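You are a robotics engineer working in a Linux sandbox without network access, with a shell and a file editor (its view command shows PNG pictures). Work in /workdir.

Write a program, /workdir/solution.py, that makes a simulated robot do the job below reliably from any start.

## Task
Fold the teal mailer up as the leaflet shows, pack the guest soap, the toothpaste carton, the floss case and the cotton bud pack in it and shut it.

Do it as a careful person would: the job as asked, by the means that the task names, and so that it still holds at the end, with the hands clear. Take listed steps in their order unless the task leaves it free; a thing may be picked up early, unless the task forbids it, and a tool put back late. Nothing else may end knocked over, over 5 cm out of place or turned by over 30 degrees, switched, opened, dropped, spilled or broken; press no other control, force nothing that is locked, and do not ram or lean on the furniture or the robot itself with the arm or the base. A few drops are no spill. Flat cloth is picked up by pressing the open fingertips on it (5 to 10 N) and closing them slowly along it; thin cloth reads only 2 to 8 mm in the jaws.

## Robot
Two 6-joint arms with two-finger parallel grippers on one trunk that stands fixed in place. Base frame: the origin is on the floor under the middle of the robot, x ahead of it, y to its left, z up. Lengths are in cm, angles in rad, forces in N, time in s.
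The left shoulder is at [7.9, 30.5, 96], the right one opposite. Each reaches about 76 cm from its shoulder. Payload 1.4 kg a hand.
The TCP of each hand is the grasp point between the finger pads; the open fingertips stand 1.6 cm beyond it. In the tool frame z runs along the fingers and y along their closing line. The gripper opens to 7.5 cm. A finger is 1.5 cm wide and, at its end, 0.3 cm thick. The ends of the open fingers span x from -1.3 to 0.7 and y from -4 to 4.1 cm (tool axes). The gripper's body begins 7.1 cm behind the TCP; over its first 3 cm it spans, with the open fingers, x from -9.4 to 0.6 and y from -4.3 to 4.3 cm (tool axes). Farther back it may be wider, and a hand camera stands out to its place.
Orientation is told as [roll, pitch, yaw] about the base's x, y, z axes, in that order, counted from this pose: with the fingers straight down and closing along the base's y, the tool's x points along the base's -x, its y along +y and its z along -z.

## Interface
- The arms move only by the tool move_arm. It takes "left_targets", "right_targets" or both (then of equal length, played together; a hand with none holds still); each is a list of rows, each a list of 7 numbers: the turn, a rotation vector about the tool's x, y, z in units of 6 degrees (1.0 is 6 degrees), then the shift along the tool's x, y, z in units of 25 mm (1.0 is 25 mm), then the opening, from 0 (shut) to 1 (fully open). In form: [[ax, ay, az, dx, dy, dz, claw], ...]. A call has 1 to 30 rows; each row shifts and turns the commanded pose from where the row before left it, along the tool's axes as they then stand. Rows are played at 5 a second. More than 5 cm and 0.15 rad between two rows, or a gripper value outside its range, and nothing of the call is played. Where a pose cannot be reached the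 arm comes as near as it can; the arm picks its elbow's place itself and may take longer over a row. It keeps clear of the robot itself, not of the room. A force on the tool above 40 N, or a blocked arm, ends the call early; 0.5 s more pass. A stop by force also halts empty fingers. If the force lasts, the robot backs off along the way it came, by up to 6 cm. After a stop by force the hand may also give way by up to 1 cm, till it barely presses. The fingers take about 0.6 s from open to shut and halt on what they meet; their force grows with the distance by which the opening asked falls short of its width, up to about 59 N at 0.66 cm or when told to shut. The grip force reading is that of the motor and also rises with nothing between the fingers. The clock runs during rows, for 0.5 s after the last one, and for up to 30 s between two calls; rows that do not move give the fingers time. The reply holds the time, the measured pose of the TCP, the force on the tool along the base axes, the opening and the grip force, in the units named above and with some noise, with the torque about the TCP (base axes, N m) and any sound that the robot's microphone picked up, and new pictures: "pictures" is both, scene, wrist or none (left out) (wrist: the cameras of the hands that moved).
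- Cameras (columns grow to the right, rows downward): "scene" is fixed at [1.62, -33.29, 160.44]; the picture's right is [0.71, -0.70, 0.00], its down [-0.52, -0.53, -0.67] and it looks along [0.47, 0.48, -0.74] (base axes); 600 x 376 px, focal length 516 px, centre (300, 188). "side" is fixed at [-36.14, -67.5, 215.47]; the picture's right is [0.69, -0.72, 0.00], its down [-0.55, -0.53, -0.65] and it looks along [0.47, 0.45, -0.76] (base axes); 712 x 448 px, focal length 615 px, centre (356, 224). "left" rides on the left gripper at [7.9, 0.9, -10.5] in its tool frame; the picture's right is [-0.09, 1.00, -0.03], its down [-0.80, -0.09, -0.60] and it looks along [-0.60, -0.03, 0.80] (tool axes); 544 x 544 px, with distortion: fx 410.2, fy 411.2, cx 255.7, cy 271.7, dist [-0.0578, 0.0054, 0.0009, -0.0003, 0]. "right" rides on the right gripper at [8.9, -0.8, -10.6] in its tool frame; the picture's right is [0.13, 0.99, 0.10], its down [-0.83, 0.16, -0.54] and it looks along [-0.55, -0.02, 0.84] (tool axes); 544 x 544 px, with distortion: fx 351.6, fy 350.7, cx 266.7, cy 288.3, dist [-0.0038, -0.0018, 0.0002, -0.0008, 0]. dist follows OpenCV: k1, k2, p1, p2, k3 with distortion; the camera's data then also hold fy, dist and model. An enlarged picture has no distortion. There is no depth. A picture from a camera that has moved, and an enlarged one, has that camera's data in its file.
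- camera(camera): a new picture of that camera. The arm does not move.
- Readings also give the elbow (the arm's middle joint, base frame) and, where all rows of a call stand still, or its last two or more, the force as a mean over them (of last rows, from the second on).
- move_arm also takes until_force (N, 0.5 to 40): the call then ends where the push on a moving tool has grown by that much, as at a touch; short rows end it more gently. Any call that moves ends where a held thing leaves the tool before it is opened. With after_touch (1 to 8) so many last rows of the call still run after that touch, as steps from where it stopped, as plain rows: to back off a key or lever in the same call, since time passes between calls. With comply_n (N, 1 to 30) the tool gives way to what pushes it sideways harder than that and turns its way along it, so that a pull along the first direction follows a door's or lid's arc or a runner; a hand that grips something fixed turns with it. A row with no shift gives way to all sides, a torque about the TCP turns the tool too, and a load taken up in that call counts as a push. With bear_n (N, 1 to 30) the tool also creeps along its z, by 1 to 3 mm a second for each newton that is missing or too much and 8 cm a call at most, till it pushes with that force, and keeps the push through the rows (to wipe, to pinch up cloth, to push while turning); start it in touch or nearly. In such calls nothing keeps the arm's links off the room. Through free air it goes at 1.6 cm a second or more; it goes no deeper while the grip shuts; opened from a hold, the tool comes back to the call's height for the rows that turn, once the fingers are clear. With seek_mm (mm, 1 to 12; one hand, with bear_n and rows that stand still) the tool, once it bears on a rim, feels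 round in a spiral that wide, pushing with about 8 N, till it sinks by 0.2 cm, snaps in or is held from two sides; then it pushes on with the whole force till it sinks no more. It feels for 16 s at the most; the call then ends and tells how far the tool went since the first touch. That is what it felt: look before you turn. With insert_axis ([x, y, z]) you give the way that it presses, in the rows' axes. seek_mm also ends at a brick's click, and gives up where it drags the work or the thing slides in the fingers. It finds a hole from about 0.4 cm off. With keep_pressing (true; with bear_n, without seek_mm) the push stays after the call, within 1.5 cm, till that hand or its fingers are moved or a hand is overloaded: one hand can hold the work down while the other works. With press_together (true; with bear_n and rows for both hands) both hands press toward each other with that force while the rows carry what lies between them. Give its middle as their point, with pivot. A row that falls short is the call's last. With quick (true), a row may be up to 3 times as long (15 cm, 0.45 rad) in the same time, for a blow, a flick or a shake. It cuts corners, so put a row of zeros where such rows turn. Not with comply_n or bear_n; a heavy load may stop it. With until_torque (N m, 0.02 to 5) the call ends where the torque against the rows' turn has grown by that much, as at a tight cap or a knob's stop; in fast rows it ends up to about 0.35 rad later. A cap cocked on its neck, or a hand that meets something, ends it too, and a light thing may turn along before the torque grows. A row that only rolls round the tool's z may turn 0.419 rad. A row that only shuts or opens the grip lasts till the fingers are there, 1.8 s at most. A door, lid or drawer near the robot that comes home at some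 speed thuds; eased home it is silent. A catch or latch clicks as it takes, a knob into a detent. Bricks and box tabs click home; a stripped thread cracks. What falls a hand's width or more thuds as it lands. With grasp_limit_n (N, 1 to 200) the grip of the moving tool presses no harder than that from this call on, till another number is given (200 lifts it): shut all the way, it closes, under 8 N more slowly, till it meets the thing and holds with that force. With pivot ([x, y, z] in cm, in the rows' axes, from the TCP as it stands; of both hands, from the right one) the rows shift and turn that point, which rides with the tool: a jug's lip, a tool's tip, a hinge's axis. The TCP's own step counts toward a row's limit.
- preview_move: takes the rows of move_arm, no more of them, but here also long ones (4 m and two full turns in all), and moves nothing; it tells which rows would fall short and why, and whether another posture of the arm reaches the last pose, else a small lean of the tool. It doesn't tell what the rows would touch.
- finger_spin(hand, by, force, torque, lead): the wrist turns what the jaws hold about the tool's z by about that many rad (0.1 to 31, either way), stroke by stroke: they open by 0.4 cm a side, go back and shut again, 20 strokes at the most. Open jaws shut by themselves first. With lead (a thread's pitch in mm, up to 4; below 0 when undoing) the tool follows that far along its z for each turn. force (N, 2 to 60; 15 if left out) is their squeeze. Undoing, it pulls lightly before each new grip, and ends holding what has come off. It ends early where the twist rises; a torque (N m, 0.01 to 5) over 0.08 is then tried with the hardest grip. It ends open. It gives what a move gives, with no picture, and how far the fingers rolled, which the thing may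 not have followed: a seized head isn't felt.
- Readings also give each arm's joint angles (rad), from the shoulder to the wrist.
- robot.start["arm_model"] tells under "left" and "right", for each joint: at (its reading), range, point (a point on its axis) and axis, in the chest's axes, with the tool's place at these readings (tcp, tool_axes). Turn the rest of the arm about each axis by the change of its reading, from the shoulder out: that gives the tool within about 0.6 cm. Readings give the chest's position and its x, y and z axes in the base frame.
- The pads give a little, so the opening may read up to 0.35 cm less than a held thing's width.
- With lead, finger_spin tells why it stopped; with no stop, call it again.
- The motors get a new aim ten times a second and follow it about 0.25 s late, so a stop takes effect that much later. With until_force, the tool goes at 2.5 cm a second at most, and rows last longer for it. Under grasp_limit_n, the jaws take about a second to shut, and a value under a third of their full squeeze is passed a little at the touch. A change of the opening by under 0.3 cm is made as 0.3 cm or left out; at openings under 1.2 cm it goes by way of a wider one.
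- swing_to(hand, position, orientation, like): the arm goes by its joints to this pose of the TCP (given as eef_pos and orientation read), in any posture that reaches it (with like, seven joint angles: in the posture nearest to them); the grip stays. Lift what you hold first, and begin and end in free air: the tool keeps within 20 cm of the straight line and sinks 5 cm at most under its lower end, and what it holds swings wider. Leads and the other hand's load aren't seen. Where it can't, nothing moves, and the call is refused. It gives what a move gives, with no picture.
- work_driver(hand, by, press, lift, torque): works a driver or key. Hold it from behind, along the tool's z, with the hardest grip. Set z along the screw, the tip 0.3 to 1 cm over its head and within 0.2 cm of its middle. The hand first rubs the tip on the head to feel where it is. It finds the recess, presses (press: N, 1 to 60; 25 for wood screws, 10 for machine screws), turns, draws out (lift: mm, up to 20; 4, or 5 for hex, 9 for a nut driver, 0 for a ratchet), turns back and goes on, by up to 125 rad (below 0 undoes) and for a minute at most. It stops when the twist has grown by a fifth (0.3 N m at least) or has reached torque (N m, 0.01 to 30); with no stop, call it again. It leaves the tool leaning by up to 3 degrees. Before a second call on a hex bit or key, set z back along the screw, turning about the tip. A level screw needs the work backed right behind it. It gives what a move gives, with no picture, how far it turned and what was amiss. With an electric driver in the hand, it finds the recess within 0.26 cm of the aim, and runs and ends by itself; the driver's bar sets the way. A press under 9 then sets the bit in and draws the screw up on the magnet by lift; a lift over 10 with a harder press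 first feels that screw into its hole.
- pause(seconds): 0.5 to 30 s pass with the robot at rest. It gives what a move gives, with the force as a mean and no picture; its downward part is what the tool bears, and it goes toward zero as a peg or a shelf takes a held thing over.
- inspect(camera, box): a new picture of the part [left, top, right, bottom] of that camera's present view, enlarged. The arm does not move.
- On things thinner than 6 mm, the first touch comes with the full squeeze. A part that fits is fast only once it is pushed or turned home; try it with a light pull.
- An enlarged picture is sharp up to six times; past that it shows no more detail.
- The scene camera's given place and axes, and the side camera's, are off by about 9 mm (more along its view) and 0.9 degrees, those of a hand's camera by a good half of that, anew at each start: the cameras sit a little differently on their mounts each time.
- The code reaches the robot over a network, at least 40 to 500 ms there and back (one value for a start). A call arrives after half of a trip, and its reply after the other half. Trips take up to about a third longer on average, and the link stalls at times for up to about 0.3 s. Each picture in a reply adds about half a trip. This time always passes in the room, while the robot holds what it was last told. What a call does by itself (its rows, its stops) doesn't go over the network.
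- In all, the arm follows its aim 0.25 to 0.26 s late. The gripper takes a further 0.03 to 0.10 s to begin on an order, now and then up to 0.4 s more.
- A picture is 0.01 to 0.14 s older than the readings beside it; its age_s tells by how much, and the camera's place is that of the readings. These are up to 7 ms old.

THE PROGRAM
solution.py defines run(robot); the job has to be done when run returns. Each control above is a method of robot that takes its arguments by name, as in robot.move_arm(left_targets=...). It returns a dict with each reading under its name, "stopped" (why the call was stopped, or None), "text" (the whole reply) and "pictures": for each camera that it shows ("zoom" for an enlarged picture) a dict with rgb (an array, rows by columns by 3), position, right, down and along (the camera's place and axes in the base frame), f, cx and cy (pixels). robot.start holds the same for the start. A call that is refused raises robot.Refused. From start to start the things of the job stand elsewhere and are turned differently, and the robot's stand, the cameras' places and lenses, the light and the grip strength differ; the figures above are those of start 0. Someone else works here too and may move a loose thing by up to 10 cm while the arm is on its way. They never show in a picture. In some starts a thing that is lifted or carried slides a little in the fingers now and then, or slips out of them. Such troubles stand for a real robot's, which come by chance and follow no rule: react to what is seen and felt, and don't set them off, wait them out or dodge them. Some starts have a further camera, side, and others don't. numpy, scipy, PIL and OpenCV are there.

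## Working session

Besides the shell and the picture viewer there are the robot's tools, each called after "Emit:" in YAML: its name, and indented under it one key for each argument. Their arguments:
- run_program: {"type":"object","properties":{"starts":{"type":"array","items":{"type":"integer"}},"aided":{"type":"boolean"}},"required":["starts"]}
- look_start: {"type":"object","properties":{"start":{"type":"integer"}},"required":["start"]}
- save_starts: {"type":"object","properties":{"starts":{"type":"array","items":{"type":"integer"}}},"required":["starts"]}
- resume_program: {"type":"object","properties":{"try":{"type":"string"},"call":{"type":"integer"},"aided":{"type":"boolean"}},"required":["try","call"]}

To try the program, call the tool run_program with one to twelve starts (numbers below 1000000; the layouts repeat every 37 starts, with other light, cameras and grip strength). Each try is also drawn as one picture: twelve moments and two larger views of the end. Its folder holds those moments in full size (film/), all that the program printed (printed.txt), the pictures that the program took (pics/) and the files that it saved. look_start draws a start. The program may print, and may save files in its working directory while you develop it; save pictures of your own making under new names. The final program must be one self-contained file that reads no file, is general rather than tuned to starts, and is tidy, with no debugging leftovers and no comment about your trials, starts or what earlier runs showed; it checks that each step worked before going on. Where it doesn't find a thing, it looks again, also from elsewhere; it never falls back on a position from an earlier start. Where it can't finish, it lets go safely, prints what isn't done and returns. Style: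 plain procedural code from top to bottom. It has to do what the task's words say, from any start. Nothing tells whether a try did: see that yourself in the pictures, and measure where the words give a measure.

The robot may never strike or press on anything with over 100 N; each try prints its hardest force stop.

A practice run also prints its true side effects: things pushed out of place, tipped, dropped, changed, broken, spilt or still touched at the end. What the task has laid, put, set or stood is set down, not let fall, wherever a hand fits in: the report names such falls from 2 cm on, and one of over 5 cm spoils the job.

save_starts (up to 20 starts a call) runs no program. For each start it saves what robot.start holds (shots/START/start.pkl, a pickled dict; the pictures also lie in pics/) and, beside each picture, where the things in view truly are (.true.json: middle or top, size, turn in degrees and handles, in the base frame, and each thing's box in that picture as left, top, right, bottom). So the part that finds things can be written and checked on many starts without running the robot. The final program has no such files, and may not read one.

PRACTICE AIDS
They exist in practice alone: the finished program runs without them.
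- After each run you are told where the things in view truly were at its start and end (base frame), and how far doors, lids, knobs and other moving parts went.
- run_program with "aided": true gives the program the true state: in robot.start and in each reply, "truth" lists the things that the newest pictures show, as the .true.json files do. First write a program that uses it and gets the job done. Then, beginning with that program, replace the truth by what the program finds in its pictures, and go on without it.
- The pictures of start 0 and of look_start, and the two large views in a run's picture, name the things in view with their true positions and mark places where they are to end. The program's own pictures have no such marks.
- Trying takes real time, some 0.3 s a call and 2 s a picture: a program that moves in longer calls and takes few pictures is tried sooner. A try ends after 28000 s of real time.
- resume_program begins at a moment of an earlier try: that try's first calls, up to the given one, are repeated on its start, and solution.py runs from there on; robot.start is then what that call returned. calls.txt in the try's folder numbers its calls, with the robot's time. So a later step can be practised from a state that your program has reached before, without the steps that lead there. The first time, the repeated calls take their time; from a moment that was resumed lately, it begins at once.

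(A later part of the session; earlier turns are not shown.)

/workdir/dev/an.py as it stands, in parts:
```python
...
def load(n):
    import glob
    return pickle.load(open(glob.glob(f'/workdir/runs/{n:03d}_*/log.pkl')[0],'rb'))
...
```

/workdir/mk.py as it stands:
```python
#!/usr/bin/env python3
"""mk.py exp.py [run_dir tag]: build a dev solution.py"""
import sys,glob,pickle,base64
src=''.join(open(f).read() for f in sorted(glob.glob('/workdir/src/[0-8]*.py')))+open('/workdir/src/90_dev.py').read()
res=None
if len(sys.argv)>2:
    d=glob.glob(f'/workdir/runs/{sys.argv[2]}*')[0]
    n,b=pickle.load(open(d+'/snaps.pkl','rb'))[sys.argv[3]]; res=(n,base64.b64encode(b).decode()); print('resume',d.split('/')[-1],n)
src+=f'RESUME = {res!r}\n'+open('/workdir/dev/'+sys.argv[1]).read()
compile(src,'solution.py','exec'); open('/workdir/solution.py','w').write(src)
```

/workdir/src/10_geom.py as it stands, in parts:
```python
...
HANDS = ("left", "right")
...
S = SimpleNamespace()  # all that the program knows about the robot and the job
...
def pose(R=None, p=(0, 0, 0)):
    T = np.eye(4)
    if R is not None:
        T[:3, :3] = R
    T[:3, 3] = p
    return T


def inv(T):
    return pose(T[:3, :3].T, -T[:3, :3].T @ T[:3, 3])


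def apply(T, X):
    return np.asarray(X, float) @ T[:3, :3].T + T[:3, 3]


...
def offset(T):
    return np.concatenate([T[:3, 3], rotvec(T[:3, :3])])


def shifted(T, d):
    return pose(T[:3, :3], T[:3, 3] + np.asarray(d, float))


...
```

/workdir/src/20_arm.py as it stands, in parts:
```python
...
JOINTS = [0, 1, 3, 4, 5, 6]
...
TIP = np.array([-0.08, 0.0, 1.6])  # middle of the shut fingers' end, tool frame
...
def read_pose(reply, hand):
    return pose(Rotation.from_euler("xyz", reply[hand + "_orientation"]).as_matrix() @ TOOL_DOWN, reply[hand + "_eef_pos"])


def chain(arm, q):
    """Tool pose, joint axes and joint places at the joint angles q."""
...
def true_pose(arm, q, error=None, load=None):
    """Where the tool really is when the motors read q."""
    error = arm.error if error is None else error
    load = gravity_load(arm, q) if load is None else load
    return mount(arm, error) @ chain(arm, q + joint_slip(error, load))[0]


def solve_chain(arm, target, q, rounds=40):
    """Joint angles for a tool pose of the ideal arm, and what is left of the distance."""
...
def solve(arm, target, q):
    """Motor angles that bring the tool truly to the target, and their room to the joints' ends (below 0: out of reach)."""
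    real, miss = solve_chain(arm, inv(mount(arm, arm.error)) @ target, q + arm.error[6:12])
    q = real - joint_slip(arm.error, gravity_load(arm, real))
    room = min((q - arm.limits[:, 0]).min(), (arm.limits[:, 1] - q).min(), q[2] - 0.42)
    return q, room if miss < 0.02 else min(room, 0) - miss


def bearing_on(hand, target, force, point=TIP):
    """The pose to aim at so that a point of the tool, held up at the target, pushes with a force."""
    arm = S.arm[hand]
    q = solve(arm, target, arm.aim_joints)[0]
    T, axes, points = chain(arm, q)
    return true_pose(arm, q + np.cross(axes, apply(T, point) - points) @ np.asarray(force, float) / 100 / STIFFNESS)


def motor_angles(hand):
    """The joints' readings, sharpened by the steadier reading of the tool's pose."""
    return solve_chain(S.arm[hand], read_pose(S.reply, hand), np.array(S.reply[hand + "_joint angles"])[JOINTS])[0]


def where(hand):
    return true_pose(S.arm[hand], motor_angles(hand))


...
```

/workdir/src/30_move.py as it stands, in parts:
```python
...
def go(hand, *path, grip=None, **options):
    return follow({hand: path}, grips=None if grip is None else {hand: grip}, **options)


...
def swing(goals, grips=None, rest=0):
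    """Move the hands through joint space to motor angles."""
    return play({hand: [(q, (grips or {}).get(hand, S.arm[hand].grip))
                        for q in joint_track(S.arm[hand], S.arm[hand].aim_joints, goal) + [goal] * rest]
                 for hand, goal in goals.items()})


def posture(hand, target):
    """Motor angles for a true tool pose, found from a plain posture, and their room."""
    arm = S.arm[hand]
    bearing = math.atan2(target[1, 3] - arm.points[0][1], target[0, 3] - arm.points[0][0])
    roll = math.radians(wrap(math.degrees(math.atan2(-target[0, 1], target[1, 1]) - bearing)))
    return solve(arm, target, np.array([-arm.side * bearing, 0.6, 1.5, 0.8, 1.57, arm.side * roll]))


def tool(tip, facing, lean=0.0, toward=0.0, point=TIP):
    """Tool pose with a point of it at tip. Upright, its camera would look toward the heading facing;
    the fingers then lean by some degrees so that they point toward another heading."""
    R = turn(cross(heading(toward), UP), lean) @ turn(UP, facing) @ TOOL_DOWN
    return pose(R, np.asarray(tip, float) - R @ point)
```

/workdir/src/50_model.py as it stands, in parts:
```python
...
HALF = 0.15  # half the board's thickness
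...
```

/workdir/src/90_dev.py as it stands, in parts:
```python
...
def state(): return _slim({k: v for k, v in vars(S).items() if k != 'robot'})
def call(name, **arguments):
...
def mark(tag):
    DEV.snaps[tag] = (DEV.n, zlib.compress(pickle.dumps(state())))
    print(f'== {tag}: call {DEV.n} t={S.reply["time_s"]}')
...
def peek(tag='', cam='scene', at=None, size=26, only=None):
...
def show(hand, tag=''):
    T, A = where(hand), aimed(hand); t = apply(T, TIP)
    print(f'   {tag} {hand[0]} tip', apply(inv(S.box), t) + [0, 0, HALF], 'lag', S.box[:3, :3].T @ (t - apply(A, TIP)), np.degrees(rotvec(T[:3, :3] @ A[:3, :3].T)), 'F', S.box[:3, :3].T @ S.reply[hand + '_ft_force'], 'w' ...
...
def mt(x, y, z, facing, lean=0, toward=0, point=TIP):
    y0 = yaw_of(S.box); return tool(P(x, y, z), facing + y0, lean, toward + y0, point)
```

```bash
cd /workdir && cat > dev/trace.py <<'EOF'
import sys,glob,pickle,numpy as np
exec(''.join(open(f).read() for f in sorted(glob.glob('/workdir/src/[0-8]*.py'))))
np.set_printoptions(precision=2,suppress=True,linewidth=200)
d=sorted(glob.glob(f'/workdir/runs/{sys.argv[1]}*'))[-1]; L=pickle.load(open(d+'/log.pkl','rb'))
h=sys.argv[2]; a,b=int(sys.argv[3]),int(sys.argv[4])
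sts=[e for e in L if 'state' in e]
for e in L:
    if not a<=e['n']<=b or e['name']!='move_arm': continue
    st=([x for x in sts if x['n']<=e['n']] or sts)[-1 if any(x['n']<=e['n'] for x in sts) else 0]['state']; arm=st['arm'][h]; r=e['last']; B=st['box']
    q=solve_chain(arm,read_pose(r,h),np.array(r[h+'_joint angles'])[JOINTS])[0]
    T,A=true_pose(arm,q),true_pose(arm,e['aim'][h]); t=apply(T,TIP)
    print(e['n'],r['time_s'],'tip',apply(inv(B),t)+[0,0,HALF],'lag',B[:3,:3].T@(t-apply(A,TIP)),'F',B[:3,:3].T@r[h+'_ft_force'],'w',r[h+'_gripper_width'],'dq',np.degrees(q-e['aim'][h]))
EOF
python3 dev/trace.py 010 right 50 110 | cut -c1-170
```

```text
50 92.2 tip [17.05 -8.53  6.23] lag [0.05 0.08 0.23] F [ 1.79 -1.72  0.2 ] w 0.0 dq [-0.23 -0.45  0.09  0.02 -0.2  -0.06]
51 93.3 tip [17.33 -8.46  3.28] lag [-0.17  0.14  0.28] F [ 0.03 -1.    1.  ] w 0.0 dq [ 0.13 -0.33 -0.29  0.3  -0.11  0.14]
52 94.5 tip [17.05 -8.57  1.05] lag [0.05 0.04 0.25] F [-0.09  0.21  0.2 ] w 0.0 dq [-0.16 -0.45  0.05  0.26 -0.13 -0.15]
53 96.0 tip [17.03 -8.5   0.23] lag [0.03 0.11 0.33] F [ 0.11 -1.31 -0.3 ] w 0.0 dq [-0.14 -0.54 -0.03  0.32 -0.1  -0.19]
54 98.4 tip [15.65 -8.67  0.18] lag [ 1.24 -0.06  0.28] F [ 1.93 -1.13  1.8 ] w 0.0 dq [-0.94 -0.72  0.56  0.81  1.63 -1.03]
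55 101.5 tip [14.92 -8.64  1.89] lag [ 0.52 -0.04 -0.31] F [-0.29  0.12  0.3 ] w 0.0 dq [-0.29  0.39  0.23 -0.2   0.82 -0.62]
56 102.5 tip [14.77 -8.67  2.48] lag [ 0.33 -0.06 -0.32] F [ 0.47 -0.43 -0.8 ] w 0.0 dq [-0.04  0.36  0.29 -0.36  0.75 -0.26]
58 104.2 tip [17.56 -8.65  2.83] lag [ 0.06 -0.04 -0.17] F [0.57 1.06 0.3 ] w 0.0 dq [ 0.14  0.3  -0.03 -0.06  0.41  0.15]
60 105.3 tip [17.57 -8.66  2.83] lag [ 0.07 -0.05 -0.17] F [-0.29  0.12 -0.3 ] w 0.0 dq [ 0.13  0.28  0.01 -0.07  0.41  0.14]
61 106.5 tip [17.21 -8.51  0.96] lag [0.21 0.1  0.16] F [ 0.74 -2.45  0.1 ] w 0.0 dq [-0.19 -0.44  0.27 -0.15  0.33 -0.24]
62 108.0 tip [17.2  -8.44  0.15] lag [0.19 0.17 0.24] F [ 1.26 -0.58  3.6 ] w 0.0 dq [-0.2  -0.47  0.05  0.09  0.32 -0.25]
63 110.4 tip [15.61 -8.42  0.21] lag [1.21 0.19 0.31] F [ 2.87 -0.59  3.3 ] w 0.0 dq [-0.86 -0.62  0.21  0.74  1.97 -0.95]
64 113.5 tip [14.71 -8.59  1.85] lag [ 0.31  0.01 -0.36] F [ 0.3  -0.02 -0.8 ] w 0.0 dq [-0.05  0.54  0.05 -0.31  0.75 -0.32]
65 115.3 tip [12.72 -8.47  2.68] lag [ 0.32  0.14 -0.12] F [ 0.14 -0.91  0.2 ] w 0.0 dq [-0.16  0.05  0.18 -0.32  0.72 -0.28]
67 117.4 tip [17.5  -8.58  2.79] lag [-0.    0.03 -0.21] F [ 0.29 -0.12 -0.4 ] w 0.0 dq [ 0.14  0.48 -0.23 -0.06  0.3   0.14]
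69 118.4 tip [17.49 -8.59  2.78] lag [-0.01  0.02 -0.22] F [-0.6   0.04 -0.3 ] w 0.0 dq [ 0.2   0.5  -0.25 -0.04  0.41  0.21]
70 119.7 tip [17.17 -8.4   1.  ] lag [0.17 0.2  0.19] F [ 0.35 -0.82  0.1 ] w 0.0 dq [-0.19 -0.33 -0.07  0.07  0.33 -0.19]
71 121.1 tip [17.1  -8.4   0.16] lag [0.1  0.21 0.26] F [ 1.01 -1.37  4.9 ] w 0.0 dq [-0.08 -0.4  -0.15  0.23  0.33 -0.08]
72 123.6 tip [15.62 -8.44  0.17] lag [1.22 0.17 0.27] F [3.42 0.18 1.9 ] w 0.0 dq [-0.67 -0.52  0.12  0.85  2.35 -0.87]
73 126.6 tip [14.76 -8.5   1.8 ] lag [ 0.36  0.11 -0.41] F [0.86 0.95 0.5 ] w 0.0 dq [-0.17  0.72 -0.14 -0.31  0.75 -0.51]
74 128.9 tip [12.31 -8.58  3.56] lag [ 0.31  0.03 -0.44] F [ 0.52 -1.24  0.6 ] w 0.0 dq [-0.05  0.88 -0.3   0.04  0.79 -0.15]
75 131.1 tip [10.55 -8.39  4.54] lag [ 0.22  0.22 -0.11] F [ 0.21 -1.42 -0.4 ] w 0.0 dq [-0.08  0.26 -0.21 -0.08  0.73 -0.14]
77 133.6 tip [17.46 -8.48  2.81] lag [-0.04  0.13 -0.19] F [-1.16  2.18  0.5 ] w 0.0 dq [ 0.17  0.54 -0.42 -0.04  0.33  0.18]
81 155.5 tip [17.47 -8.52  2.79] lag [-0.03  0.08 -0.21] F [ 0.4   1.58 -0.5 ] w 0.0 dq [ 0.14  0.58 -0.41  0.02  0.3   0.21]
82 156.7 tip [17.07 -8.33  0.98] lag [0.07 0.28 0.18] F [-0.19  0.21  1.2 ] w 0.0 dq [-0.07 -0.14 -0.39  0.21  0.33 -0.07]
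83 158.2 tip [17.07 -8.26  0.17] lag [0.07 0.35 0.27] F [1.14 0.63 4.3 ] w 0.0 dq [-0.09 -0.22 -0.53  0.37  0.34 -0.14]
84 160.6 tip [15.63 -8.31  0.17] lag [1.23 0.3  0.26] F [ 3.38 -0.42  2.4 ] w 0.0 dq [-0.87 -0.37 -0.14  0.89  2.13 -0.96]
85 163.7 tip [14.71 -8.5   1.75] lag [ 0.31  0.11 -0.45] F [-0.72 -0.25 -0.9 ] w 0.0 dq [-0.11  0.81 -0.19 -0.34  0.75 -0.44]
86 165.9 tip [12.24 -8.47  3.64] lag [ 0.24  0.14 -0.36] F [ 0.25 -0.72 -0.9 ] w 0.0 dq [-0.04  0.79 -0.4  -0.02  0.76 -0.15]
87 168.2 tip [ 8.84 -8.32  4.42] lag [ 0.07  0.29 -0.01] F [ 0.32 -1.22  0.3 ] w 0.0 dq [-0.18  0.08 -0.2  -0.24  0.23 -0.19]
89 170.3 tip [10.64 -8.45  4.39] lag [-0.08  0.16 -0.24] F [ 0.43  0.37 -0.5 ] w 0.0 dq [ 0.08  0.84 -0.81  0.24  0.14  0.08]
90 172.3 tip [17.44 -8.47  2.83] lag [-0.07  0.13 -0.17] F [ 0.09  1.3  -0.4 ] w 0.0 dq [ 0.14  0.66 -0.66  0.23  0.23  0.26]
92 173.4 tip [17.44 -8.48  2.82] lag [-0.06  0.12 -0.18] F [-0.95  0.86  0.1 ] w 0.0 dq [ 0.13  0.66 -0.62  0.2   0.23  0.25]
93 174.6 tip [17.1  -8.24  0.96] lag [0.1  0.37 0.15] F [0.17 1.09 0.2 ] w 0.0 dq [-0.23  0.   -0.56  0.21  0.22 -0.11]
94 176.1 tip [17.09 -8.16  0.16] lag [0.09 0.45 0.26] F [0.91 0.14 4.7 ] w 0.0 dq [-0.23 -0.13 -0.68  0.35  0.24 -0.17]
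95 178.5 tip [15.61 -8.35  0.16] lag [1.21 0.25 0.26] F [ 2.26 -0.65  3.3 ] w 0.0 dq [-0.89 -0.2  -0.38  1.23  2.   -0.86]
96 181.6 tip [14.71 -8.37  1.8 ] lag [ 0.31  0.24 -0.4 ] F [-0.03 -0.4  -1.  ] w 0.0 dq [-0.15  1.07 -0.79  0.14  0.83 -0.25]
97 183.8 tip [12.26 -8.28  3.61] lag [ 0.25  0.33 -0.39] F [ 0.44 -0.93 -0.1 ] w 0.0 dq [-0.18  1.12 -0.91  0.15  0.76 -0.17]
98 186.5 tip [ 8.73 -8.13  4.44] lag [1.68 0.48 1.  ] F [ 0.13 -1.11 -0.2 ] w 0.0 dq [-2.32 -2.05  1.03  0.88  0.15 -2.21]
100 187.5 tip [ 8.73 -8.13  4.44] lag [-1.99  0.48 -0.19] F [ 0.15 -0.71  0.7 ] w 0.0 dq [ 2.26  2.56 -4.09  1.36  0.12  2.37]
101 190.0 tip [17.34 -8.9   2.68] lag [-0.17 -0.29 -0.32] F [-0.31 -0.18 -0.8 ] w 0.0 dq [ 0.36  0.49  0.16 -0.12 -0.01  0.48]
103 191.1 tip [17.37 -8.9   2.67] lag [-0.13 -0.29 -0.33] F [-0.29  1.72 -0.5 ] w 0.0 dq [0.36 0.6  0.03 0.04 0.07 0.43]
104 192.3 tip [16.93 -8.57  0.92] lag [-0.07  0.03  0.12] F [-0.49  1.74 -0.3 ] w 0.0 dq [ 0.1  -0.12 -0.14  0.23  0.03  0.16]
105 193.8 tip [16.94 -8.57  0.15] lag [-0.07  0.04  0.25] F [1.05 0.73 3.  ] w 0.0 dq [ 0.09 -0.31 -0.18  0.46  0.03  0.15]
106 196.2 tip [15.6  -8.77  0.16] lag [ 1.2  -0.16  0.26] F [1.76 0.89 1.4 ] w 0.0 dq [-0.53 -0.52  0.3   1.25  2.25 -0.61]
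107 199.2 tip [15.46 -8.79  1.55] lag [ 1.05 -0.19 -0.65] F [ 2.09 -0.24 -0.8 ] w 0.0 dq [-0.34  0.86  0.42 -0.15  2.16 -0.42]
108 201.5 tip [14.08 -8.84  3.86] lag [ 2.08 -0.23 -0.14] F [2.99 1.31 1.4 ] w 0.0 dq [-0.85  0.19  0.32  1.71  3.9  -0.88]
109 203.9 tip [ 9.29 -8.84  5.71] lag [ 3.41 -0.23  3.88] F [ 0.92 -1.26  4.2 ] w 0.0 dq [-3.84 -7.38  3.23  4.84  0.33 -4.06]
```

```bash
cd /workdir && cat > dev/x3.py <<'EOF'
def hold(hand, T, force=8):
    swing({hand: posture(hand, shifted(T, (0, 0, 6)))[0]}, {hand: 0.0}); go(hand, shifted(T, (0, 0, 1)), pace=1); go(hand, T, pace=0.4)
    go(hand, bearing_on(hand, T, (0, 0, -force)), pace=0.4); show(hand, 'hold')
def main(robot):
    hold('left', mt(-12.5, -8.5, 0.3, 90), 12)
    mark('held')
    F = lambda x, z: mt(x, -8.6, z, 90)
    swing({'right': posture('right', F(17, 6))[0]}, {'right': 0.0})
    E = 'right front ear'; look = lambda t: peek(t, at=(12, -8, 2), size=10, only=[E])[1].get(E, 0)
    go('right', F(17.5, 3)); go('right', F(17, 0.8), pace=1); go('right', F(17, -0.1), pace=0.3)
    go('right', F(13.2, -0.1), pace=0.3); go('right', F(13.2, 2.2), pace=0.2); show('right'); look('lift')
    def at(a, r=4.3):
        a = math.radians(a); return F(9.98 + r * math.cos(a) + 0.35 * math.sin(a), 0.15 + r * math.sin(a) - 0.15 * math.cos(a))
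    go('right', F(13.0, 3.5), pace=0.3); show('right'); look('lift2')
    go('right', F(14.2, 2), pace=0.5); show('right'); look('ease')
    for th in (70, 90, 90, 110, 135, 160, 175):
        go('right', *[at(a) for a in np.linspace(50, th, 8)], pace=0.5)
        show('right', 'at'); look(f'{th} held')
        if th in (110, 160): call('pause', seconds=20); show('right'); look('long')
        go('right', *[at(a) for a in np.linspace(th, 60, 6)], pace=1)
        go('right', F(16.5, 2), pace=1); rest = look(f'{th} free')
        go('right', F(15, 1.5), pace=1)
    call('pause', seconds=30); look('later')
    show('left')
EOF
./mk.py x3.py 007 cal
```

```text
resume 007_start2 45
```

Emit:
resume_program:
  try: "007_start2"
  call: 45
  aided: true

```text
start 2: the program ran to its end; ended at 247 s after 63 calls; force stops 0; side effects: kit box left front ear is still touched; picture: runs/011_start2/film.png
truly, at the start (base frame, cm): teal mailer middle [44.3, 0.1, 73.8], turned -86.0 degrees; guest soap middle [57.4, 19.9, 74.6], turned 105.0 degrees; teal mailer inside top [44.7, 0.2, 73.9], turned -86.0 degrees; toothpaste carton middle [43.6, 29.6, 74.6], turned 152.0 degrees; floss case middle [37.9, -30.4, 74.5], turned 31.0 degrees; cotton bud pack middle [35.0, -24.1, 74.5], turned -172.0 degrees; teal mailer left front ear middle [34.6, 12.1, 73.8], turned to -0.0 degrees (shut 90.0, open 0.0); teal mailer front wall middle [35.4, -0.5, 73.8], turned to 0.0 degrees (shut 90.0, open 0.0); teal mailer right front ear middle [36.3, -13.0, 73.8], turned to -0.0 degrees (shut 90.0, open 0.0); teal mailer left outer wall middle [43.3, 13.5, 73.8], turned to -0.0 degrees (shut 90.0, open 0.0); teal mailer left wall top middle [43.1, 16.9,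 73.8], turned to 0.0 degrees (shut 90.0, open 0.0); teal mailer left inner wall middle [42.9, 20.2, 73.8], turned to 0.0 degrees (shut 90.0, open 0.0); teal mailer right outer wall middle [45.2, -13.2, 73.8], turned to -0.0 degrees (shut 90.0, open 0.0); teal mailer right wall top middle [45.4, -16.6, 73.8], turned to 0.0 degrees (shut 90.0, open 0.0); teal mailer right inner wall middle [45.6, -19.9, 73.8], turned to 0.0 degrees (shut 90.0, open 0.0); teal mailer left back ear middle [52.2, 13.3, 73.8], turned to 0.0 degrees (shut 90.0, open 0.0)
truly, at the end (base frame, cm): teal mailer middle [44.2, 0.1, 73.8], turned -86.0 degrees; guest soap middle [57.4, 19.9, 74.6], turned 105.0 degrees; teal mailer inside top [44.6, 0.1, 73.9], turned -86.0 degrees; toothpaste carton middle [43.6, 29.6, 74.6], turned 152.0 degrees; floss case middle [37.9, -30.4, 74.5], turned 31.0 degrees; cotton bud pack middle [35.0, -24.1, 74.5], turned -172.0 degrees; teal mailer left front ear middle [34.6, 12.1, 73.8], turned to -0.0 degrees (shut 90.0, open 0.0); teal mailer right front ear middle [36.0, -10.0, 76.4], turned to 99.1 degrees (shut 90.0, open 0.0); teal mailer left outer wall middle [43.3, 13.5, 73.8], turned to 0.6 degrees (shut 90.0, open 0.0); teal mailer right wall top middle [45.3, -16.6, 73.8], turned to -0.0 degrees (shut 90.0, open 0.0); teal mailer right outer wall middle [45.1, -13.3, 73.8], turned to -0.0 degrees (shut 90.0, open 0.0); teal mailer left wall top middle [43.1, 16.9, 73.8], turned to -0.0 degrees (shut 90.0, open 0.0); teal mailer right inner wall middle [45.5, -20.0, 73.8], turned to 0.0 degrees (shut 90.0, open 0.0); teal mailer left inner wall middle [42.9, 20.2, 73.9], turned to -0.0 degrees (shut 90.0, open 0.0); teal mailer front wall middle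 [35.3, -0.5, 73.8], turned to 0.0 degrees (shut 90.0, open 0.0); teal mailer left back ear middle [52.2, 13.3, 73.8], turned to 0.5 degrees (shut 90.0, open 0.0)
truly, parts that move: teal mailer left front ear turns from 90 (shut) to 0 (open) degrees: -0 at the start, -0 to 0.4 on the way, -0 at the end; teal mailer front wall turns from 90 (shut) to 0 (open) degrees: 0 at the start, 0 to 0 on the way, 0 at the end; teal mailer right front ear turns from 90 (shut) to 0 (open) degrees: -0 at the start, -0 to 172 on the way, 99.1 at the end; teal mailer left outer wall turns from 90 (shut) to 0 (open) degrees: -0 at the start, -0 to 0.6 on the way, 0.6 at the end; teal mailer left wall top turns from 90 (shut) to 0 (open) degrees: 0 at the start, 0 to 0 on the way, -0 at the end; teal mailer left inner wall turns from 90 (shut) to 0 (open) degrees: 0 at the start, 0 to 0 on the way, -0 at the end; teal mailer right outer wall turns from 90 (shut) to 0 (open) degrees: -0 at the start, -0 to -0 on the way, -0 at the end; teal mailer right wall top turns from 90 (shut) to 0 (open) degrees: 0 at the start, 0 to 0 on the way, -0 at the end
41] [-4.07 -0.18  0.09] F [ 2.71  1.62 -0.8 ] w 0.0
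[58] lift2 ([44.2, 0.1, 73.8], -86.0, 0) {'right front ear': 31.3}
    r tip [15.24 -8.7   2.26] lag [ 1.04 -0.1   0.26] [-2.93 -0.21 -0.02] F [ 1.6  -0.11  0.6 ] w 0.0
[60] ease ([44.2, 0.1, 73.8], -86.0, 0) {'right front ear': 22.2}
   at r tip [13.89 -8.71  4.16] lag [ 2.11 -0.1   0.02] [-3.92  0.07  0.1 ] F [4.12 0.13 2.3 ] w 0.0
[62] 70 held ([44.2, 0.1, 73.8], -86.0, 0) {'right front ear': 46.8}
[65] 70 free ([44.2, 0.1, 73.8], -86.0, 0) {'right front ear': 22.2}
   at r tip [11.59 -8.71  4.97] lag [ 1.26 -0.11  0.52] [-2.56 -0.25  0.1 ] F [ 2.08 -0.44  1.9 ] w 0.0
[68] 90 held ([44.2, 0.1, 73.8], -86.0, 0) {'right front ear': 77.6}
[71] 90 free ([44.2, 0.1, 73.8], -86.0, 0) {'right front ear': 38.7}
   at r tip [10.9  -8.68  4.34] lag [ 0.57 -0.08 -0.11] [-0.51 -0.1  -0.06] F [ 1.66 -0.71 -0.2 ] w 0.0
[74] 90 held ([44.2, 0.1, 73.9], -86.0, 0) {'right front ear': 86.9}
[77] 90 free ([44.2, 0.1, 73.8], -86.0, 0) {'right front ear': 44.2}
   at r tip [ 9.48 -8.71  4.23] lag [ 0.64 -0.1  -0.01] [-0.63  0.12 -0.06] F [ 1.68 -1.81 -0.2 ] w 0.0
[80] 110 held ([44.2, 0.1, 73.8], -86.0, 0) {'right front ear': 101.8}
    r tip [ 9.5  -8.7   4.22] lag [ 0.66 -0.1  -0.03] [-0.62  0.12 -0.06] F [ 1.67 -0.51 -0.5 ] w 0.0
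[82] long ([44.2, 0.1, 73.8], -86.0, 0) {'right front ear': 101.8}
[85] 110 free ([44.2, 0.1, 73.8], -86.0, 0) {'right front ear': 59.5}
   at r tip [ 7.83 -8.71  3.43] lag [ 0.64 -0.11  0.13] [-0.5   0.26 -0.01] F [ 0.77 -0.45  0.7 ] w 0.0
[88] 135 held ([44.2, 0.1, 73.8], -86.0, 0) {'right front ear': 129.1}
[91] 135 free ([44.2, 0.1, 73.8], -86.0, 0) {'right front ear': 68.0}
   at r tip [ 6.67 -8.73  1.91] lag [ 0.61 -0.12  0.15] [-0.52  0.32 -0.01] F [ 2.06 -0.64  0.8 ] w 0.0
[94] 160 held ([44.2, 0.1, 73.8], -86.0, 0) {'right front ear': 158.3}
    r tip [ 6.67 -8.73  1.91] lag [ 0.61 -0.12  0.15] [-0.52  0.32 -0.01] F [ 1.53 -1.1   0.4 ] w 0.0
[96] long ([44.2, 0.1, 73.8], -86.0, 0) {'right front ear': 158.3}
[99] 160 free ([44.2, 0.1, 73.8], -86.0, 0) {'right front ear': 95.0}
   at r tip [ 6.41 -8.72  1.  ] lag [ 0.68 -0.11  0.32] [-0.18  0.3  -0.12] F [ 1.11 -1.38  1.  ] w 0.0
[102] 175 held ([44.2, 0.1, 73.8], -86.0, 0) {'right front ear': 172.0}
[105] 175 free ([44.2, 0.1, 73.8], -86.0, 0) {'right front ear': 99.1}
[108] later ([44.2, 0.1, 73.8], -86.0, 0) {'right front ear': 99.1}
    l tip [-12.48  -8.35   0.31] lag [0.55 0.23 2.22] [-1.33  0.25 -0.22] F [-0.38 -1.28 12.8 ] w 0.0
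```

```bash
cd /workdir && cat > dev/x4.py <<'EOF'
import time
def rows_for(hand, qs):
    arm = S.arm[hand]; prev = arm.aim; rows = []
    for q in qs:
        T = chain(arm, q)[0]; step = offset(inv(prev) @ T); prev = T
        rows.append([*map(float, step[3:] / math.radians(6)), *map(float, step[:3] / 2.5), 0.0])
    return rows
def main(robot):
    rng = np.random.default_rng(0); data = []; shown = 0
    swing({h: posture(h, tool((36, 22 * S.arm[h].side, 90), 0))[0] for h in HANDS}, {h: 0.0 for h in HANDS})
    t0 = time.time()
    while len(data) < 12:
        c = np.array([rng.uniform(30, 46), rng.uniform(-8, 8), 90.0]); qs = {}
        for h in HANDS:
            s = S.arm[h].side
            f, lean, tw = -s * 40 + rng.uniform(-100, 100), rng.uniform(0, 45), -s * 60 + rng.uniform(-100, 100)
            end = c + rng.uniform(-1, 1, 3) * (5, 2, 3)
            q, ok, track = S.arm[h].aim_joints, True, []
            for d in np.linspace(22, 0, 23):
                T = tool(end + (0, s * d, 0), f, lean, tw)
                q, room = posture(h, T) if not track else solve(S.arm[h], T, q)
                if room < 0.02: break
                track.append(q)
            qs[h] = track
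        n = min(len(t) for t in qs.values())
        if n < 18: continue
        r = call('preview_move', **{h + '_targets': rows_for(h, qs[h][:n]) for h in HANDS})
        data.append(({h: qs[h][:n] for h in HANDS}, {k: v for k, v in r.items() if k != 'pictures'}))
        if shown < 3: print(list(r), r['text'][:900]); shown += 1
    print(time.time() - t0)
    pickle.dump((data, state()), open('probe.pkl', 'wb'))
EOF
./mk.py x4.py 007 cal
```

```text
resume 007_start2 45
```

Emit:
resume_program:
  try: "007_start2"
  call: 45

```text
start 2: the program ran to its end; ended at 85 s after 13 calls; force stops 0; side effects: none; picture: runs/012_start2/film.png
truly, at the start (base frame, cm): teal mailer middle [44.3, 0.1, 73.8], turned -86.0 degrees; guest soap middle [57.4, 19.9, 74.6], turned 105.0 degrees; teal mailer inside top [44.7, 0.2, 73.9], turned -86.0 degrees; toothpaste carton middle [43.6, 29.6, 74.6], turned 152.0 degrees; floss case middle [37.9, -30.4, 74.5], turned 31.0 degrees; cotton bud pack middle [35.0, -24.1, 74.5], turned -172.0 degrees; teal mailer left front ear middle [34.6, 12.1, 73.8], turned to -0.0 degrees (shut 90.0, open 0.0); teal mailer front wall middle [35.4, -0.5, 73.8], turned to 0.0 degrees (shut 90.0, open 0.0); teal mailer right front ear middle [36.3, -13.0, 73.8], turned to -0.0 degrees (shut 90.0, open 0.0); teal mailer left outer wall middle [43.3, 13.5, 73.8], turned to -0.0 degrees (shut 90.0, open 0.0); teal mailer left wall top middle [43.1, 16.9, 73.8], turned to 0.0 degrees (shut 90.0, open 0.0); teal mailer left inner wall middle [42.9, 20.2, 73.8], turned to 0.0 degrees (shut 90.0, open 0.0); teal mailer right outer wall middle [45.2, -13.2, 73.8], turned to -0.0 degrees (shut 90.0, open 0.0); teal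 mailer right wall top middle [45.4, -16.6, 73.8], turned to 0.0 degrees (shut 90.0, open 0.0); teal mailer right inner wall middle [45.6, -19.9, 73.8], turned to 0.0 degrees (shut 90.0, open 0.0); teal mailer left back ear middle [52.2, 13.3, 73.8], turned to 0.0 degrees (shut 90.0, open 0.0)
truly, at the end (base frame, cm): teal mailer middle [44.3, 0.1, 73.8], turned -86.0 degrees; guest soap middle [57.4, 19.9, 74.6], turned 105.0 degrees; teal mailer inside top [44.7, 0.2, 73.9], turned -86.0 degrees; toothpaste carton middle [43.6, 29.6, 74.6], turned 152.0 degrees; floss case middle [37.9, -30.4, 74.5], turned 31.0 degrees; cotton bud pack middle [35.0, -24.1, 74.5], turned -172.0 degrees; teal mailer left inner wall middle [42.9, 20.2, 73.8], turned to 0.0 degrees (shut 90.0, open 0.0); teal mailer right front ear middle [36.3, -13.0, 73.8], turned to -0.0 degrees (shut 90.0, open 0.0); teal mailer left wall top middle [43.1, 16.9, 73.8], turned to 0.0 degrees (shut 90.0, open 0.0); teal mailer left front ear middle [34.6, 12.1, 73.8], turned to -0.0 degrees (shut 90.0, open 0.0); teal mailer right inner wall middle [45.6, -19.9, 73.8], turned to 0.0 degrees (shut 90.0, open 0.0); teal mailer right wall top middle [45.4, -16.6, 73.8], turned to 0.0 degrees (shut 90.0, open 0.0); teal mailer left outer wall middle [43.3, 13.5, 73.8], turned to -0.0 degrees (shut 90.0, open 0.0); teal mailer right outer wall middle [45.2, -13.2, 73.8], turned to -0.0 degrees (shut 90.0, open 0.0); teal mailer left back ear middle [52.2, 13.3, 73.8], turned to 0.0 degrees (shut 90.0, open 0.0); teal mailer right back ear middle [53.9, -11.8, 73.8], turned to 0.0 degrees (shut 90.0, open 0.0)
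truly, parts that move: teal mailer left front ear turns from 90 (shut) to 0 (open) degrees: -0 at the start, -0 to -0 on the way, -0 at the end; teal mailer front wall turns from 90 (shut) to 0 (open) degrees: 0 at the start, 0 to 0 on the way, 0 at the end; teal mailer right front ear turns from 90 (shut) to 0 (open) degrees: -0 at the start, -0 to -0 on the way, -0 at the end; teal mailer left outer wall turns from 90 (shut) to 0 (open) degrees: -0 at the start, -0 to -0 on the way, -0 at the end; teal mailer left wall top turns from 90 (shut) to 0 (open) degrees: 0 at the start, 0 to 0 on the way, 0 at the end; teal mailer left inner wall turns from 90 (shut) to 0 (open) degrees: 0 at the start, 0 to 0 on the way, 0 at the end; teal mailer right outer wall turns from 90 (shut) to 0 (open) degrees: -0 at the start, -0 to -0 on the way, -0 at the end; teal mailer right wall top turns from 90 (shut) to 0 (open) degrees: 0 at the start, 0 to 0 on the way, 0 at the end
['stopped', 'text', 'every row is in reach', 'pictures'] every row is in reach
['stopped', 'text', 'every row is in reach', 'pictures'] every row is in reach
['stopped', 'text', 'every row is in reach', 'pictures'] every row is in reach
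2.7322652339935303
```

```bash
cd /workdir && python3 -c "
import pickle,sys
from types import SimpleNamespace
d,st=pickle.load(open('runs/012_start2/probe.pkl','rb'))
for q,r in d: print(len(q['left']),r['text'][:400])
"; sed -i 's/len(data) < 12/len(data) < 700/; s/np.linspace(22, 0, 23)/np.linspace(20, -4, 25)/; s/if shown < 3/if shown < 0/' dev/x4.py; ./mk.py x4.py 007 cal
```

```text
23 every row is in reach
23 every row is in reach
23 every row is in reach
18 left hand would fall short: row 13, 14, 15 (row 13: the arm would meet the other arm; short by 0.6 cm and 0.0 rad; another posture of the arm reaches the last pose)
right hand would fall short: row 14, 15, 16 (row 14: the arm would meet the other arm; short by 1.0 cm and 0.0 rad; no clear posture reaches the last pose from here; it does with the tool turned by [0.192, 0.157, 0.087] rad about the b
21 every row is in reach
23 every row is in reach
23 every row is in reach
23 every row is in reach
23 left hand would fall short: row 14, 15, 16 (row 14: the arm would meet the other arm; short by 1.0 cm and 0.0 rad; another posture of the arm reaches the last pose)
right hand would fall short: row 15, 16 (row 15: the arm would meet the other arm; short by 1.0 cm and 0.0 rad; another posture of the arm reaches the last pose)
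20 every row is in reach
20 every row is in reach
23 every row is in reach
resume 007_start2 45
```

Emit:
resume_program:
  try: "007_start2"
  call: 45

```text
start 2: the program ran to its end; ended at 204 s after 701 calls; force stops 0; side effects: none; picture: runs/013_start2/film.png
truly, at the start (base frame, cm): teal mailer middle [44.3, 0.1, 73.8], turned -86.0 degrees; guest soap middle [57.4, 19.9, 74.6], turned 105.0 degrees; teal mailer inside top [44.7, 0.2, 73.9], turned -86.0 degrees; toothpaste carton middle [43.6, 29.6, 74.6], turned 152.0 degrees; floss case middle [37.9, -30.4, 74.5], turned 31.0 degrees; cotton bud pack middle [35.0, -24.1, 74.5], turned -172.0 degrees; teal mailer left front ear middle [34.6, 12.1, 73.8], turned to -0.0 degrees (shut 90.0, open 0.0); teal mailer front wall middle [35.4, -0.5, 73.8], turned to 0.0 degrees (shut 90.0, open 0.0); teal mailer right front ear middle [36.3, -13.0, 73.8], turned to -0.0 degrees (shut 90.0, open 0.0); teal mailer left outer wall middle [43.3, 13.5, 73.8], turned to -0.0 degrees (shut 90.0, open 0.0); teal mailer left wall top middle [43.1, 16.9, 73.8], turned to 0.0 degrees (shut 90.0, open 0.0); teal mailer left inner wall middle [42.9, 20.2, 73.8], turned to 0.0 degrees (shut 90.0, open 0.0); teal mailer right outer wall middle [45.2, -13.2, 73.8], turned to -0.0 degrees (shut 90.0, open 0.0); teal mailer right wall top middle [45.4, -16.6, 73.8], turned to 0.0 degrees (shut 90.0, open 0.0); teal mailer right inner wall middle [45.6, -19.9, 73.8], turned to 0.0 degrees (shut 90.0, open 0.0); teal mailer left back ear middle [52.2, 13.3, 73.8], turned to 0.0 degrees (shut 90.0, open 0.0)
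truly, at the end (base frame, cm): teal mailer middle [44.3, 0.1, 73.8], turned -86.0 degrees; guest soap middle [57.4, 19.9, 74.6], turned 105.0 degrees; teal mailer inside top [44.7, 0.2, 73.9], turned -86.0 degrees; toothpaste carton middle [43.6, 29.6, 74.6], turned 152.0 degrees; floss case middle [37.9, -30.4, 74.5], turned 31.0 degrees; cotton bud pack middle [35.0, -24.1, 74.5], turned -172.0 degrees; teal mailer left inner wall middle [42.9, 20.2, 73.8], turned to 0.0 degrees (shut 90.0, open 0.0); teal mailer right front ear middle [36.3, -13.0, 73.8], turned to -0.0 degrees (shut 90.0, open 0.0); teal mailer left wall top middle [43.1, 16.9, 73.8], turned to 0.0 degrees (shut 90.0, open 0.0); teal mailer left front ear middle [34.6, 12.1, 73.8], turned to -0.0 degrees (shut 90.0, open 0.0); teal mailer right inner wall middle [45.6, -19.9, 73.8], turned to 0.0 degrees (shut 90.0, open 0.0); teal mailer right wall top middle [45.4, -16.6, 73.8], turned to 0.0 degrees (shut 90.0, open 0.0); teal mailer left outer wall middle [43.3, 13.5, 73.8], turned to -0.0 degrees (shut 90.0, open 0.0); teal mailer right outer wall middle [45.2, -13.2, 73.8], turned to -0.0 degrees (shut 90.0, open 0.0); teal mailer left back ear middle [52.2, 13.3, 73.8], turned to 0.0 degrees (shut 90.0, open 0.0); teal mailer right back ear middle [53.9, -11.8, 73.8], turned to 0.0 degrees (shut 90.0, open 0.0)
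truly, parts that move: teal mailer left front ear turns from 90 (shut) to 0 (open) degrees: -0 at the start, -0 to -0 on the way, -0 at the end; teal mailer front wall turns from 90 (shut) to 0 (open) degrees: 0 at the start, 0 to 0 on the way, 0 at the end; teal mailer right front ear turns from 90 (shut) to 0 (open) degrees: -0 at the start, -0 to -0 on the way, -0 at the end; teal mailer left outer wall turns from 90 (shut) to 0 (open) degrees: -0 at the start, -0 to -0 on the way, -0 at the end; teal mailer left wall top turns from 90 (shut) to 0 (open) degrees: 0 at the start, 0 to 0 on the way, 0 at the end; teal mailer left inner wall turns from 90 (shut) to 0 (open) degrees: 0 at the start, 0 to 0 on the way, 0 at the end; teal mailer right outer wall turns from 90 (shut) to 0 (open) degrees: -0 at the start, -0 to -0 on the way, -0 at the end; teal mailer right wall top turns from 90 (shut) to 0 (open) degrees: 0 at the start, 0 to 0 on the way, 0 at the end
181.54101014137268
```

```bash
cd /workdir && cat > dev/k2.py <<'EOF'
import sys,glob,pickle,re,numpy as np
exec(''.join(open(f).read() for f in sorted(glob.glob('/workdir/src/[0-8]*.py'))))
np.set_printoptions(precision=2,suppress=True,linewidth=200)
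data,st=pickle.load(open('/workdir/runs/013_start2/probe.pkl','rb')); vars(S).update(st)
from collections import Counter
print(Counter(m for q,r in data for m in re.findall(r'\(row \d+: ([^;]*);',r['text'])))
arm=S.arm['right']; T,ax,pts=chain(arm,arm.aim_joints); print(apply(inv(T),pts), ax@T[:3,:3])
def frames(h,q):
    T,ax,pts=chain(S.arm[h],q); return T,ax,pts
samples=[]  # (framesL, framesR, label)
for q,r in data:
    m=re.findall(r'\(row (\d+): ([^;]*);',r['text']); n=len(q['left'])
    if not m: free=range(n); hit=[]
    else:
        k,why=min((int(a),b) for a,b in m); free=range(k-1); hit=[k-1] if 'other arm' in why else []
    free=list(free)[::-1][:9:2]
    for i in free: samples.append((frames('left',q['left'][i]),frames('right',q['right'][i]),0))
    for i in hit: samples.append((frames('left',q['left'][i]),frames('right',q['right'][i]),1))
print(len(samples),sum(s[2] for s in samples))
pickle.dump(samples,open('/workdir/dev/coll.pkl','wb'))
EOF
python3 dev/k2.py
```

```text
Counter({'the arm would meet the other arm': 589, "the arm would meet the robot's body": 1})
[[ 30.09  -6.35  -1.29]
 [ 27.99  -6.02  -5.32]
 [ 19.54  -4.87 -30.31]
 [ -4.43  -0.13 -24.03]
 [ -8.28   0.75 -16.62]
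 [ -4.4    0.01 -13.1 ]] [[-0.03 -0.01 -1.  ]
 [ 0.19  0.98 -0.02]
 [ 0.19  0.98 -0.02]
 [ 0.19  0.98 -0.02]
 [ 0.98 -0.19  0.  ]
 [-0.   -0.    1.  ]]
3788 302
```

```bash
cd /workdir && cat > dev/k3.py <<'EOF'
import pickle,numpy as np
from scipy.optimize import least_squares
np.set_printoptions(precision=2,suppress=True,linewidth=200)
smp=pickle.load(open('/workdir/dev/coll.pkl','rb'))
y=np.array([s[2] for s in smp])
F=[(np.array([s[k][0] for s in smp]),np.array([s[k][1] for s in smp]),np.array([s[k][2] for s in smp])) for k in (0,1)]
def segd(p1,q1,p2,q2):
    d1,d2,r=q1-p1,q2-p2,p1-p2
    a=(d1*d1).sum(-1)+1e-9;e=(d2*d2).sum(-1)+1e-9;f=(d2*r).sum(-1);c=(d1*r).sum(-1);b=(d1*d2).sum(-1)
    s=np.clip((b*f-c*e)/(a*e-b*b+1e-9),0,1); t=np.clip((b*s+f)/e,0,1); s=np.clip((b*t-c)/a,0,1)
    return np.linalg.norm(r+d1*s[...,None]-d2*t[...,None],axis=-1)
names=['finger','fback','railA','railB','roll','cam','stalk','wrist','j4','fore']
def caps(x,T,ax,pts,cam):
    tl=lambda p:T[:,:3,:3]@np.array(p,float)+T[:,:3,3]
    wr=tl((-4.4,0,-16.7))
    C=[(tl((x[0],0,x[1])),tl((x[2],0,-6)),x[3]),(tl((x[0],0,x[1])),tl((x[4],0,-6)),x[3]),
       (tl((x[5],-x[6],x[7])),tl((x[5],x[6],x[7])),x[8]),(tl((x[9],-x[6],x[7])),tl((x[9],x[6],x[7])),x[8]),
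       (tl((-4.4,0,-9)),wr,x[10]),(tl(cam+x[11:14]),tl(cam+x[11:14]+1e-3),x[14]),(tl((0,0,-11)),tl(cam),x[15]),
       (wr,pts[:,3],x[16]),(pts[:,3]-x[17]*ax[:,3],pts[:,3]+x[18]*ax[:,3],x[19]),(pts[:,2],pts[:,3],x[20])]
    return np.stack([c[0] for c in C],1),np.stack([c[1] for c in C],1),np.array([c[2] for c in C])
cams=[np.array([8.4,0,-10.5]),np.array([8.4,0,-10.5])]
def dist(x,sel=slice(None),full=False):
    a=caps(x,*[f[sel] for f in F[0]],cams[0]);b=caps(x,*[f[sel] for f in F[1]],cams[1])
    D=segd(a[0][:,:,None],a[1][:,:,None],b[0][:,None],b[1][:,None])-a[2][:,None]-b[2][None]
    return D if full else D.min((1,2))
x0=np.array([0,1,-1,1.5,-7.5,-1.5,3.2,-8,2.8,-7.3,4.2,0,0,0,3.5,1.5,4.2,1.5,1.5,4.2,3.5])
d=dist(x0); sel=(d<5)|(y==1); print(sel.sum())
def res(x):
    d=dist(x,sel); yy=y[sel]
    return np.r_[np.where(yy==1,np.maximum(d+0.1,0)+np.maximum(-d-2.2,0),np.maximum(0.1-d,0)),(x-x0)*0.15]
r=least_squares(res,x0,loss='soft_l1',f_scale=0.5,max_nfev=40); x=r.x; print(list(np.round(x,2)))
D=dist(x,full=True); d=D.min((1,2))
print('hit',np.percentile(d[y==1],[0,5,25,50,75,90,95,99,100])); print('free',np.sort(d[y==0])[:40])
from collections import Counter
print(Counter(tuple(sorted(names[i] for i in np.unravel_index(k.argmin(),k.shape))) for k in D[y==1]).most_common())
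EOF
python3 dev/k3.py
```

```text
2943
[np.float64(-0.22), np.float64(1.29), np.float64(-0.29), np.float64(0.07), np.float64(-7.81), np.float64(-2.54), np.float64(19.88), np.float64(-7.67), np.float64(0.08), np.float64(-10.94), np.float64(0.07), np.float64(1.14), np.float64(-2.06), np.float64(1.52), np.float64(0.49), np.float64(0.1), np.float64(0.06), np.float64(1.29), np.float64(1.5), np.float64(0.07), np.float64(-0.06)]
hit [-0.54 -0.1   0.1   0.36  0.87  1.48  1.89  2.67  3.79]
free [-0.4  -0.39 -0.35 -0.32 -0.28 -0.24 -0.23 -0.22 -0.2  -0.2  -0.19 -0.18 -0.18 -0.18 -0.18 -0.18 -0.17 -0.17 -0.17 -0.17 -0.17 -0.17 -0.17 -0.17 -0.16 -0.16 -0.16 -0.16 -0.16 -0.16 -0.16 -0.16 -0.16
 -0.16 -0.16 -0.16 -0.16 -0.16 -0.16 -0.16]
[(('railA', 'railB'), 63), (('railA', 'railA'), 31), (('railA', 'stalk'), 27), (('railB', 'railB'), 22), (('railB', 'stalk'), 21), (('railB', 'roll'), 21), (('fback', 'railB'), 20), (('railA', 'roll'), 15), (('fback', 'railA'), 12), (('cam', 'railA'), 10), (('cam', 'railB'), 10), (('finger', 'railB'), 9), (('finger', 'railA'), 9), (('fback', 'finger'), 7), (('railB', 'wrist'), 6), (('fback', 'fback'), 4), (('roll', 'stalk'), 3), (('stalk', 'stalk'), 3), (('fback', 'stalk'), 3), (('cam', 'roll'), 3), (('finger', 'finger'), 2), (('finger', 'stalk'), 1)]
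```

```bash
cd /workdir && python3 - <<'EOF'
s=open('dev/k3.py').read()
s=s[:s.index("d=dist(x0)")]+'''
from collections import Counter
def report(x):
    D=dist(x,full=True); d=D.min((1,2))
    print('hit',np.percentile(d[y==1],[0,5,25,50,75,90,95,99,100])); print('free',np.percentile(d[y==0],[0,0.3,1,2,5,10]))
    print(Counter(tuple(sorted(names[i] for i in np.unravel_index(k.argmin(),k.shape))) for k in D[y==1]).most_common(12))
    return d
d=report(x0)
'''
open('dev/k3b.py','w').write(s+'''
idx=np.where(y==1)[0]
D=dist(x0,full=True)
for i in sorted(idx,key=lambda i:d[i])[::12]:
    print(round(d[i],2),[names[k] for k in np.unravel_index(D[i].argmin(),D[i].shape)],np.linalg.norm(F[0][0][i,:3,3]-F[1][0][i,:3,3]).round(1))
''')
EOF
python3 dev/k3b.py
```

```text
hit [-6.55 -5.11 -3.72 -2.14 -0.32  1.66  2.13  2.86  8.08]
free [-8.39 -8.22 -7.77 -7.45 -6.71 -5.98]
[(('railA', 'railB'), 83), (('railB', 'railB'), 78), (('cam', 'roll'), 31), (('cam', 'railB'), 19), (('railA', 'railA'), 18), (('railB', 'roll'), 15), (('cam', 'railA'), 10), (('fback', 'railB'), 10), (('cam', 'cam'), 8), (('fback', 'railA'), 5), (('railA', 'roll'), 5), (('railB', 'stalk'), 4)]
-6.55 ['cam', 'roll'] 1.9
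-5.32 ['roll', 'cam'] 10.7
-4.89 ['railB', 'railB'] 7.4
-4.62 ['railB', 'railA'] 3.4
-4.27 ['stalk', 'railB'] 9.1
-3.97 ['railA', 'roll'] 0.7
-3.74 ['railA', 'railB'] 8.8
-3.56 ['railB', 'railB'] 11.5
-3.34 ['railB', 'railB'] 7.9
-3.04 ['cam', 'railA'] 3.8
-2.74 ['railA', 'railB'] 6.7
-2.48 ['stalk', 'railA'] 4.9
-2.24 ['railB', 'railB'] 11.2
-1.99 ['cam', 'railB'] 7.3
-1.77 ['railA', 'railA'] 4.2
-1.52 ['railB', 'railA'] 11.8
-1.22 ['railB', 'railB'] 15.3
-0.81 ['railB', 'railA'] 8.5
-0.57 ['railB', 'railB'] 18.9
-0.29 ['railA', 'railB'] 15.2
0.19 ['railB', 'railA'] 12.3
0.56 ['cam', 'railB'] 16.3
1.33 ['railA', 'railB'] 9.4
1.77 ['railA', 'railB'] 18.4
2.15 ['railB', 'railB'] 25.6
3.51 ['roll', 'railB'] 21.6
```

```bash
cd /workdir && cat > dev/x4.py <<'EOF'
import time
def rows_for(hand, qs):
    arm = S.arm[hand]; prev = arm.aim; rows = []
    Ts = [chain(arm, q)[0] for q in qs]
    for T in [pose(prev[:3, :3], (36, prev[1, 3], 90)), pose(Ts[0][:3, :3], (36, prev[1, 3], 90))] + Ts:
        step = offset(inv(prev) @ T); prev = T
        rows.append([*map(float, step[3:] / math.radians(6)), *map(float, step[:3] / 2.5), 0.0])
    return rows
def main(robot):
    rng = np.random.default_rng(0); data = []
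    for k in range(50):
        a, b = HANDS if k % 2 else HANDS[::-1]
        swing({h: posture(h, tool((36, 32 * S.arm[h].side, 90), 0))[0] for h in HANDS}, {h: 0.0 for h in HANDS})
        def rnd(h):
            s = S.arm[h].side
            return -s * 40 + rng.uniform(-110, 110), rng.uniform(0, 45), -s * 70 + rng.uniform(-100, 100)
        while True:
            c = np.array([rng.uniform(30, 46), rng.uniform(-2, 10) * S.arm[a].side, 90.0])
            qa, room = posture(a, tool(c, *rnd(a)))
            if room > 0.1: break
        swing({a: qa}, rest=2); qa = motor_angles(a); s = S.arm[b].side; got = 0
        for tries in range(300):
            o = rnd(b); end = c + rng.uniform(-1, 1, 3) * (8, 0, 5); track = []
            for d in np.linspace(27, 0, 28):
                T = tool(end + (0, s * d, 0), *o)
                q, room = posture(b, T) if not track else solve(S.arm[b], T, q)
                if room < 0.02: break
                track.append(q)
            if len(track) < 22: continue
            r = call('preview_move', **{b + '_targets': rows_for(b, track)})
            data.append(({a: [qa] * (len(track) + 2), b: track[:1] * 2 + track}, {k: v for k, v in r.items() if k != 'pictures'}))
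            got += 1
            if got == 12: break
    pickle.dump((data, state()), open('probe.pkl', 'wb'))
EOF
./mk.py x4.py 007 cal
```

```text
resume 007_start2 45
```

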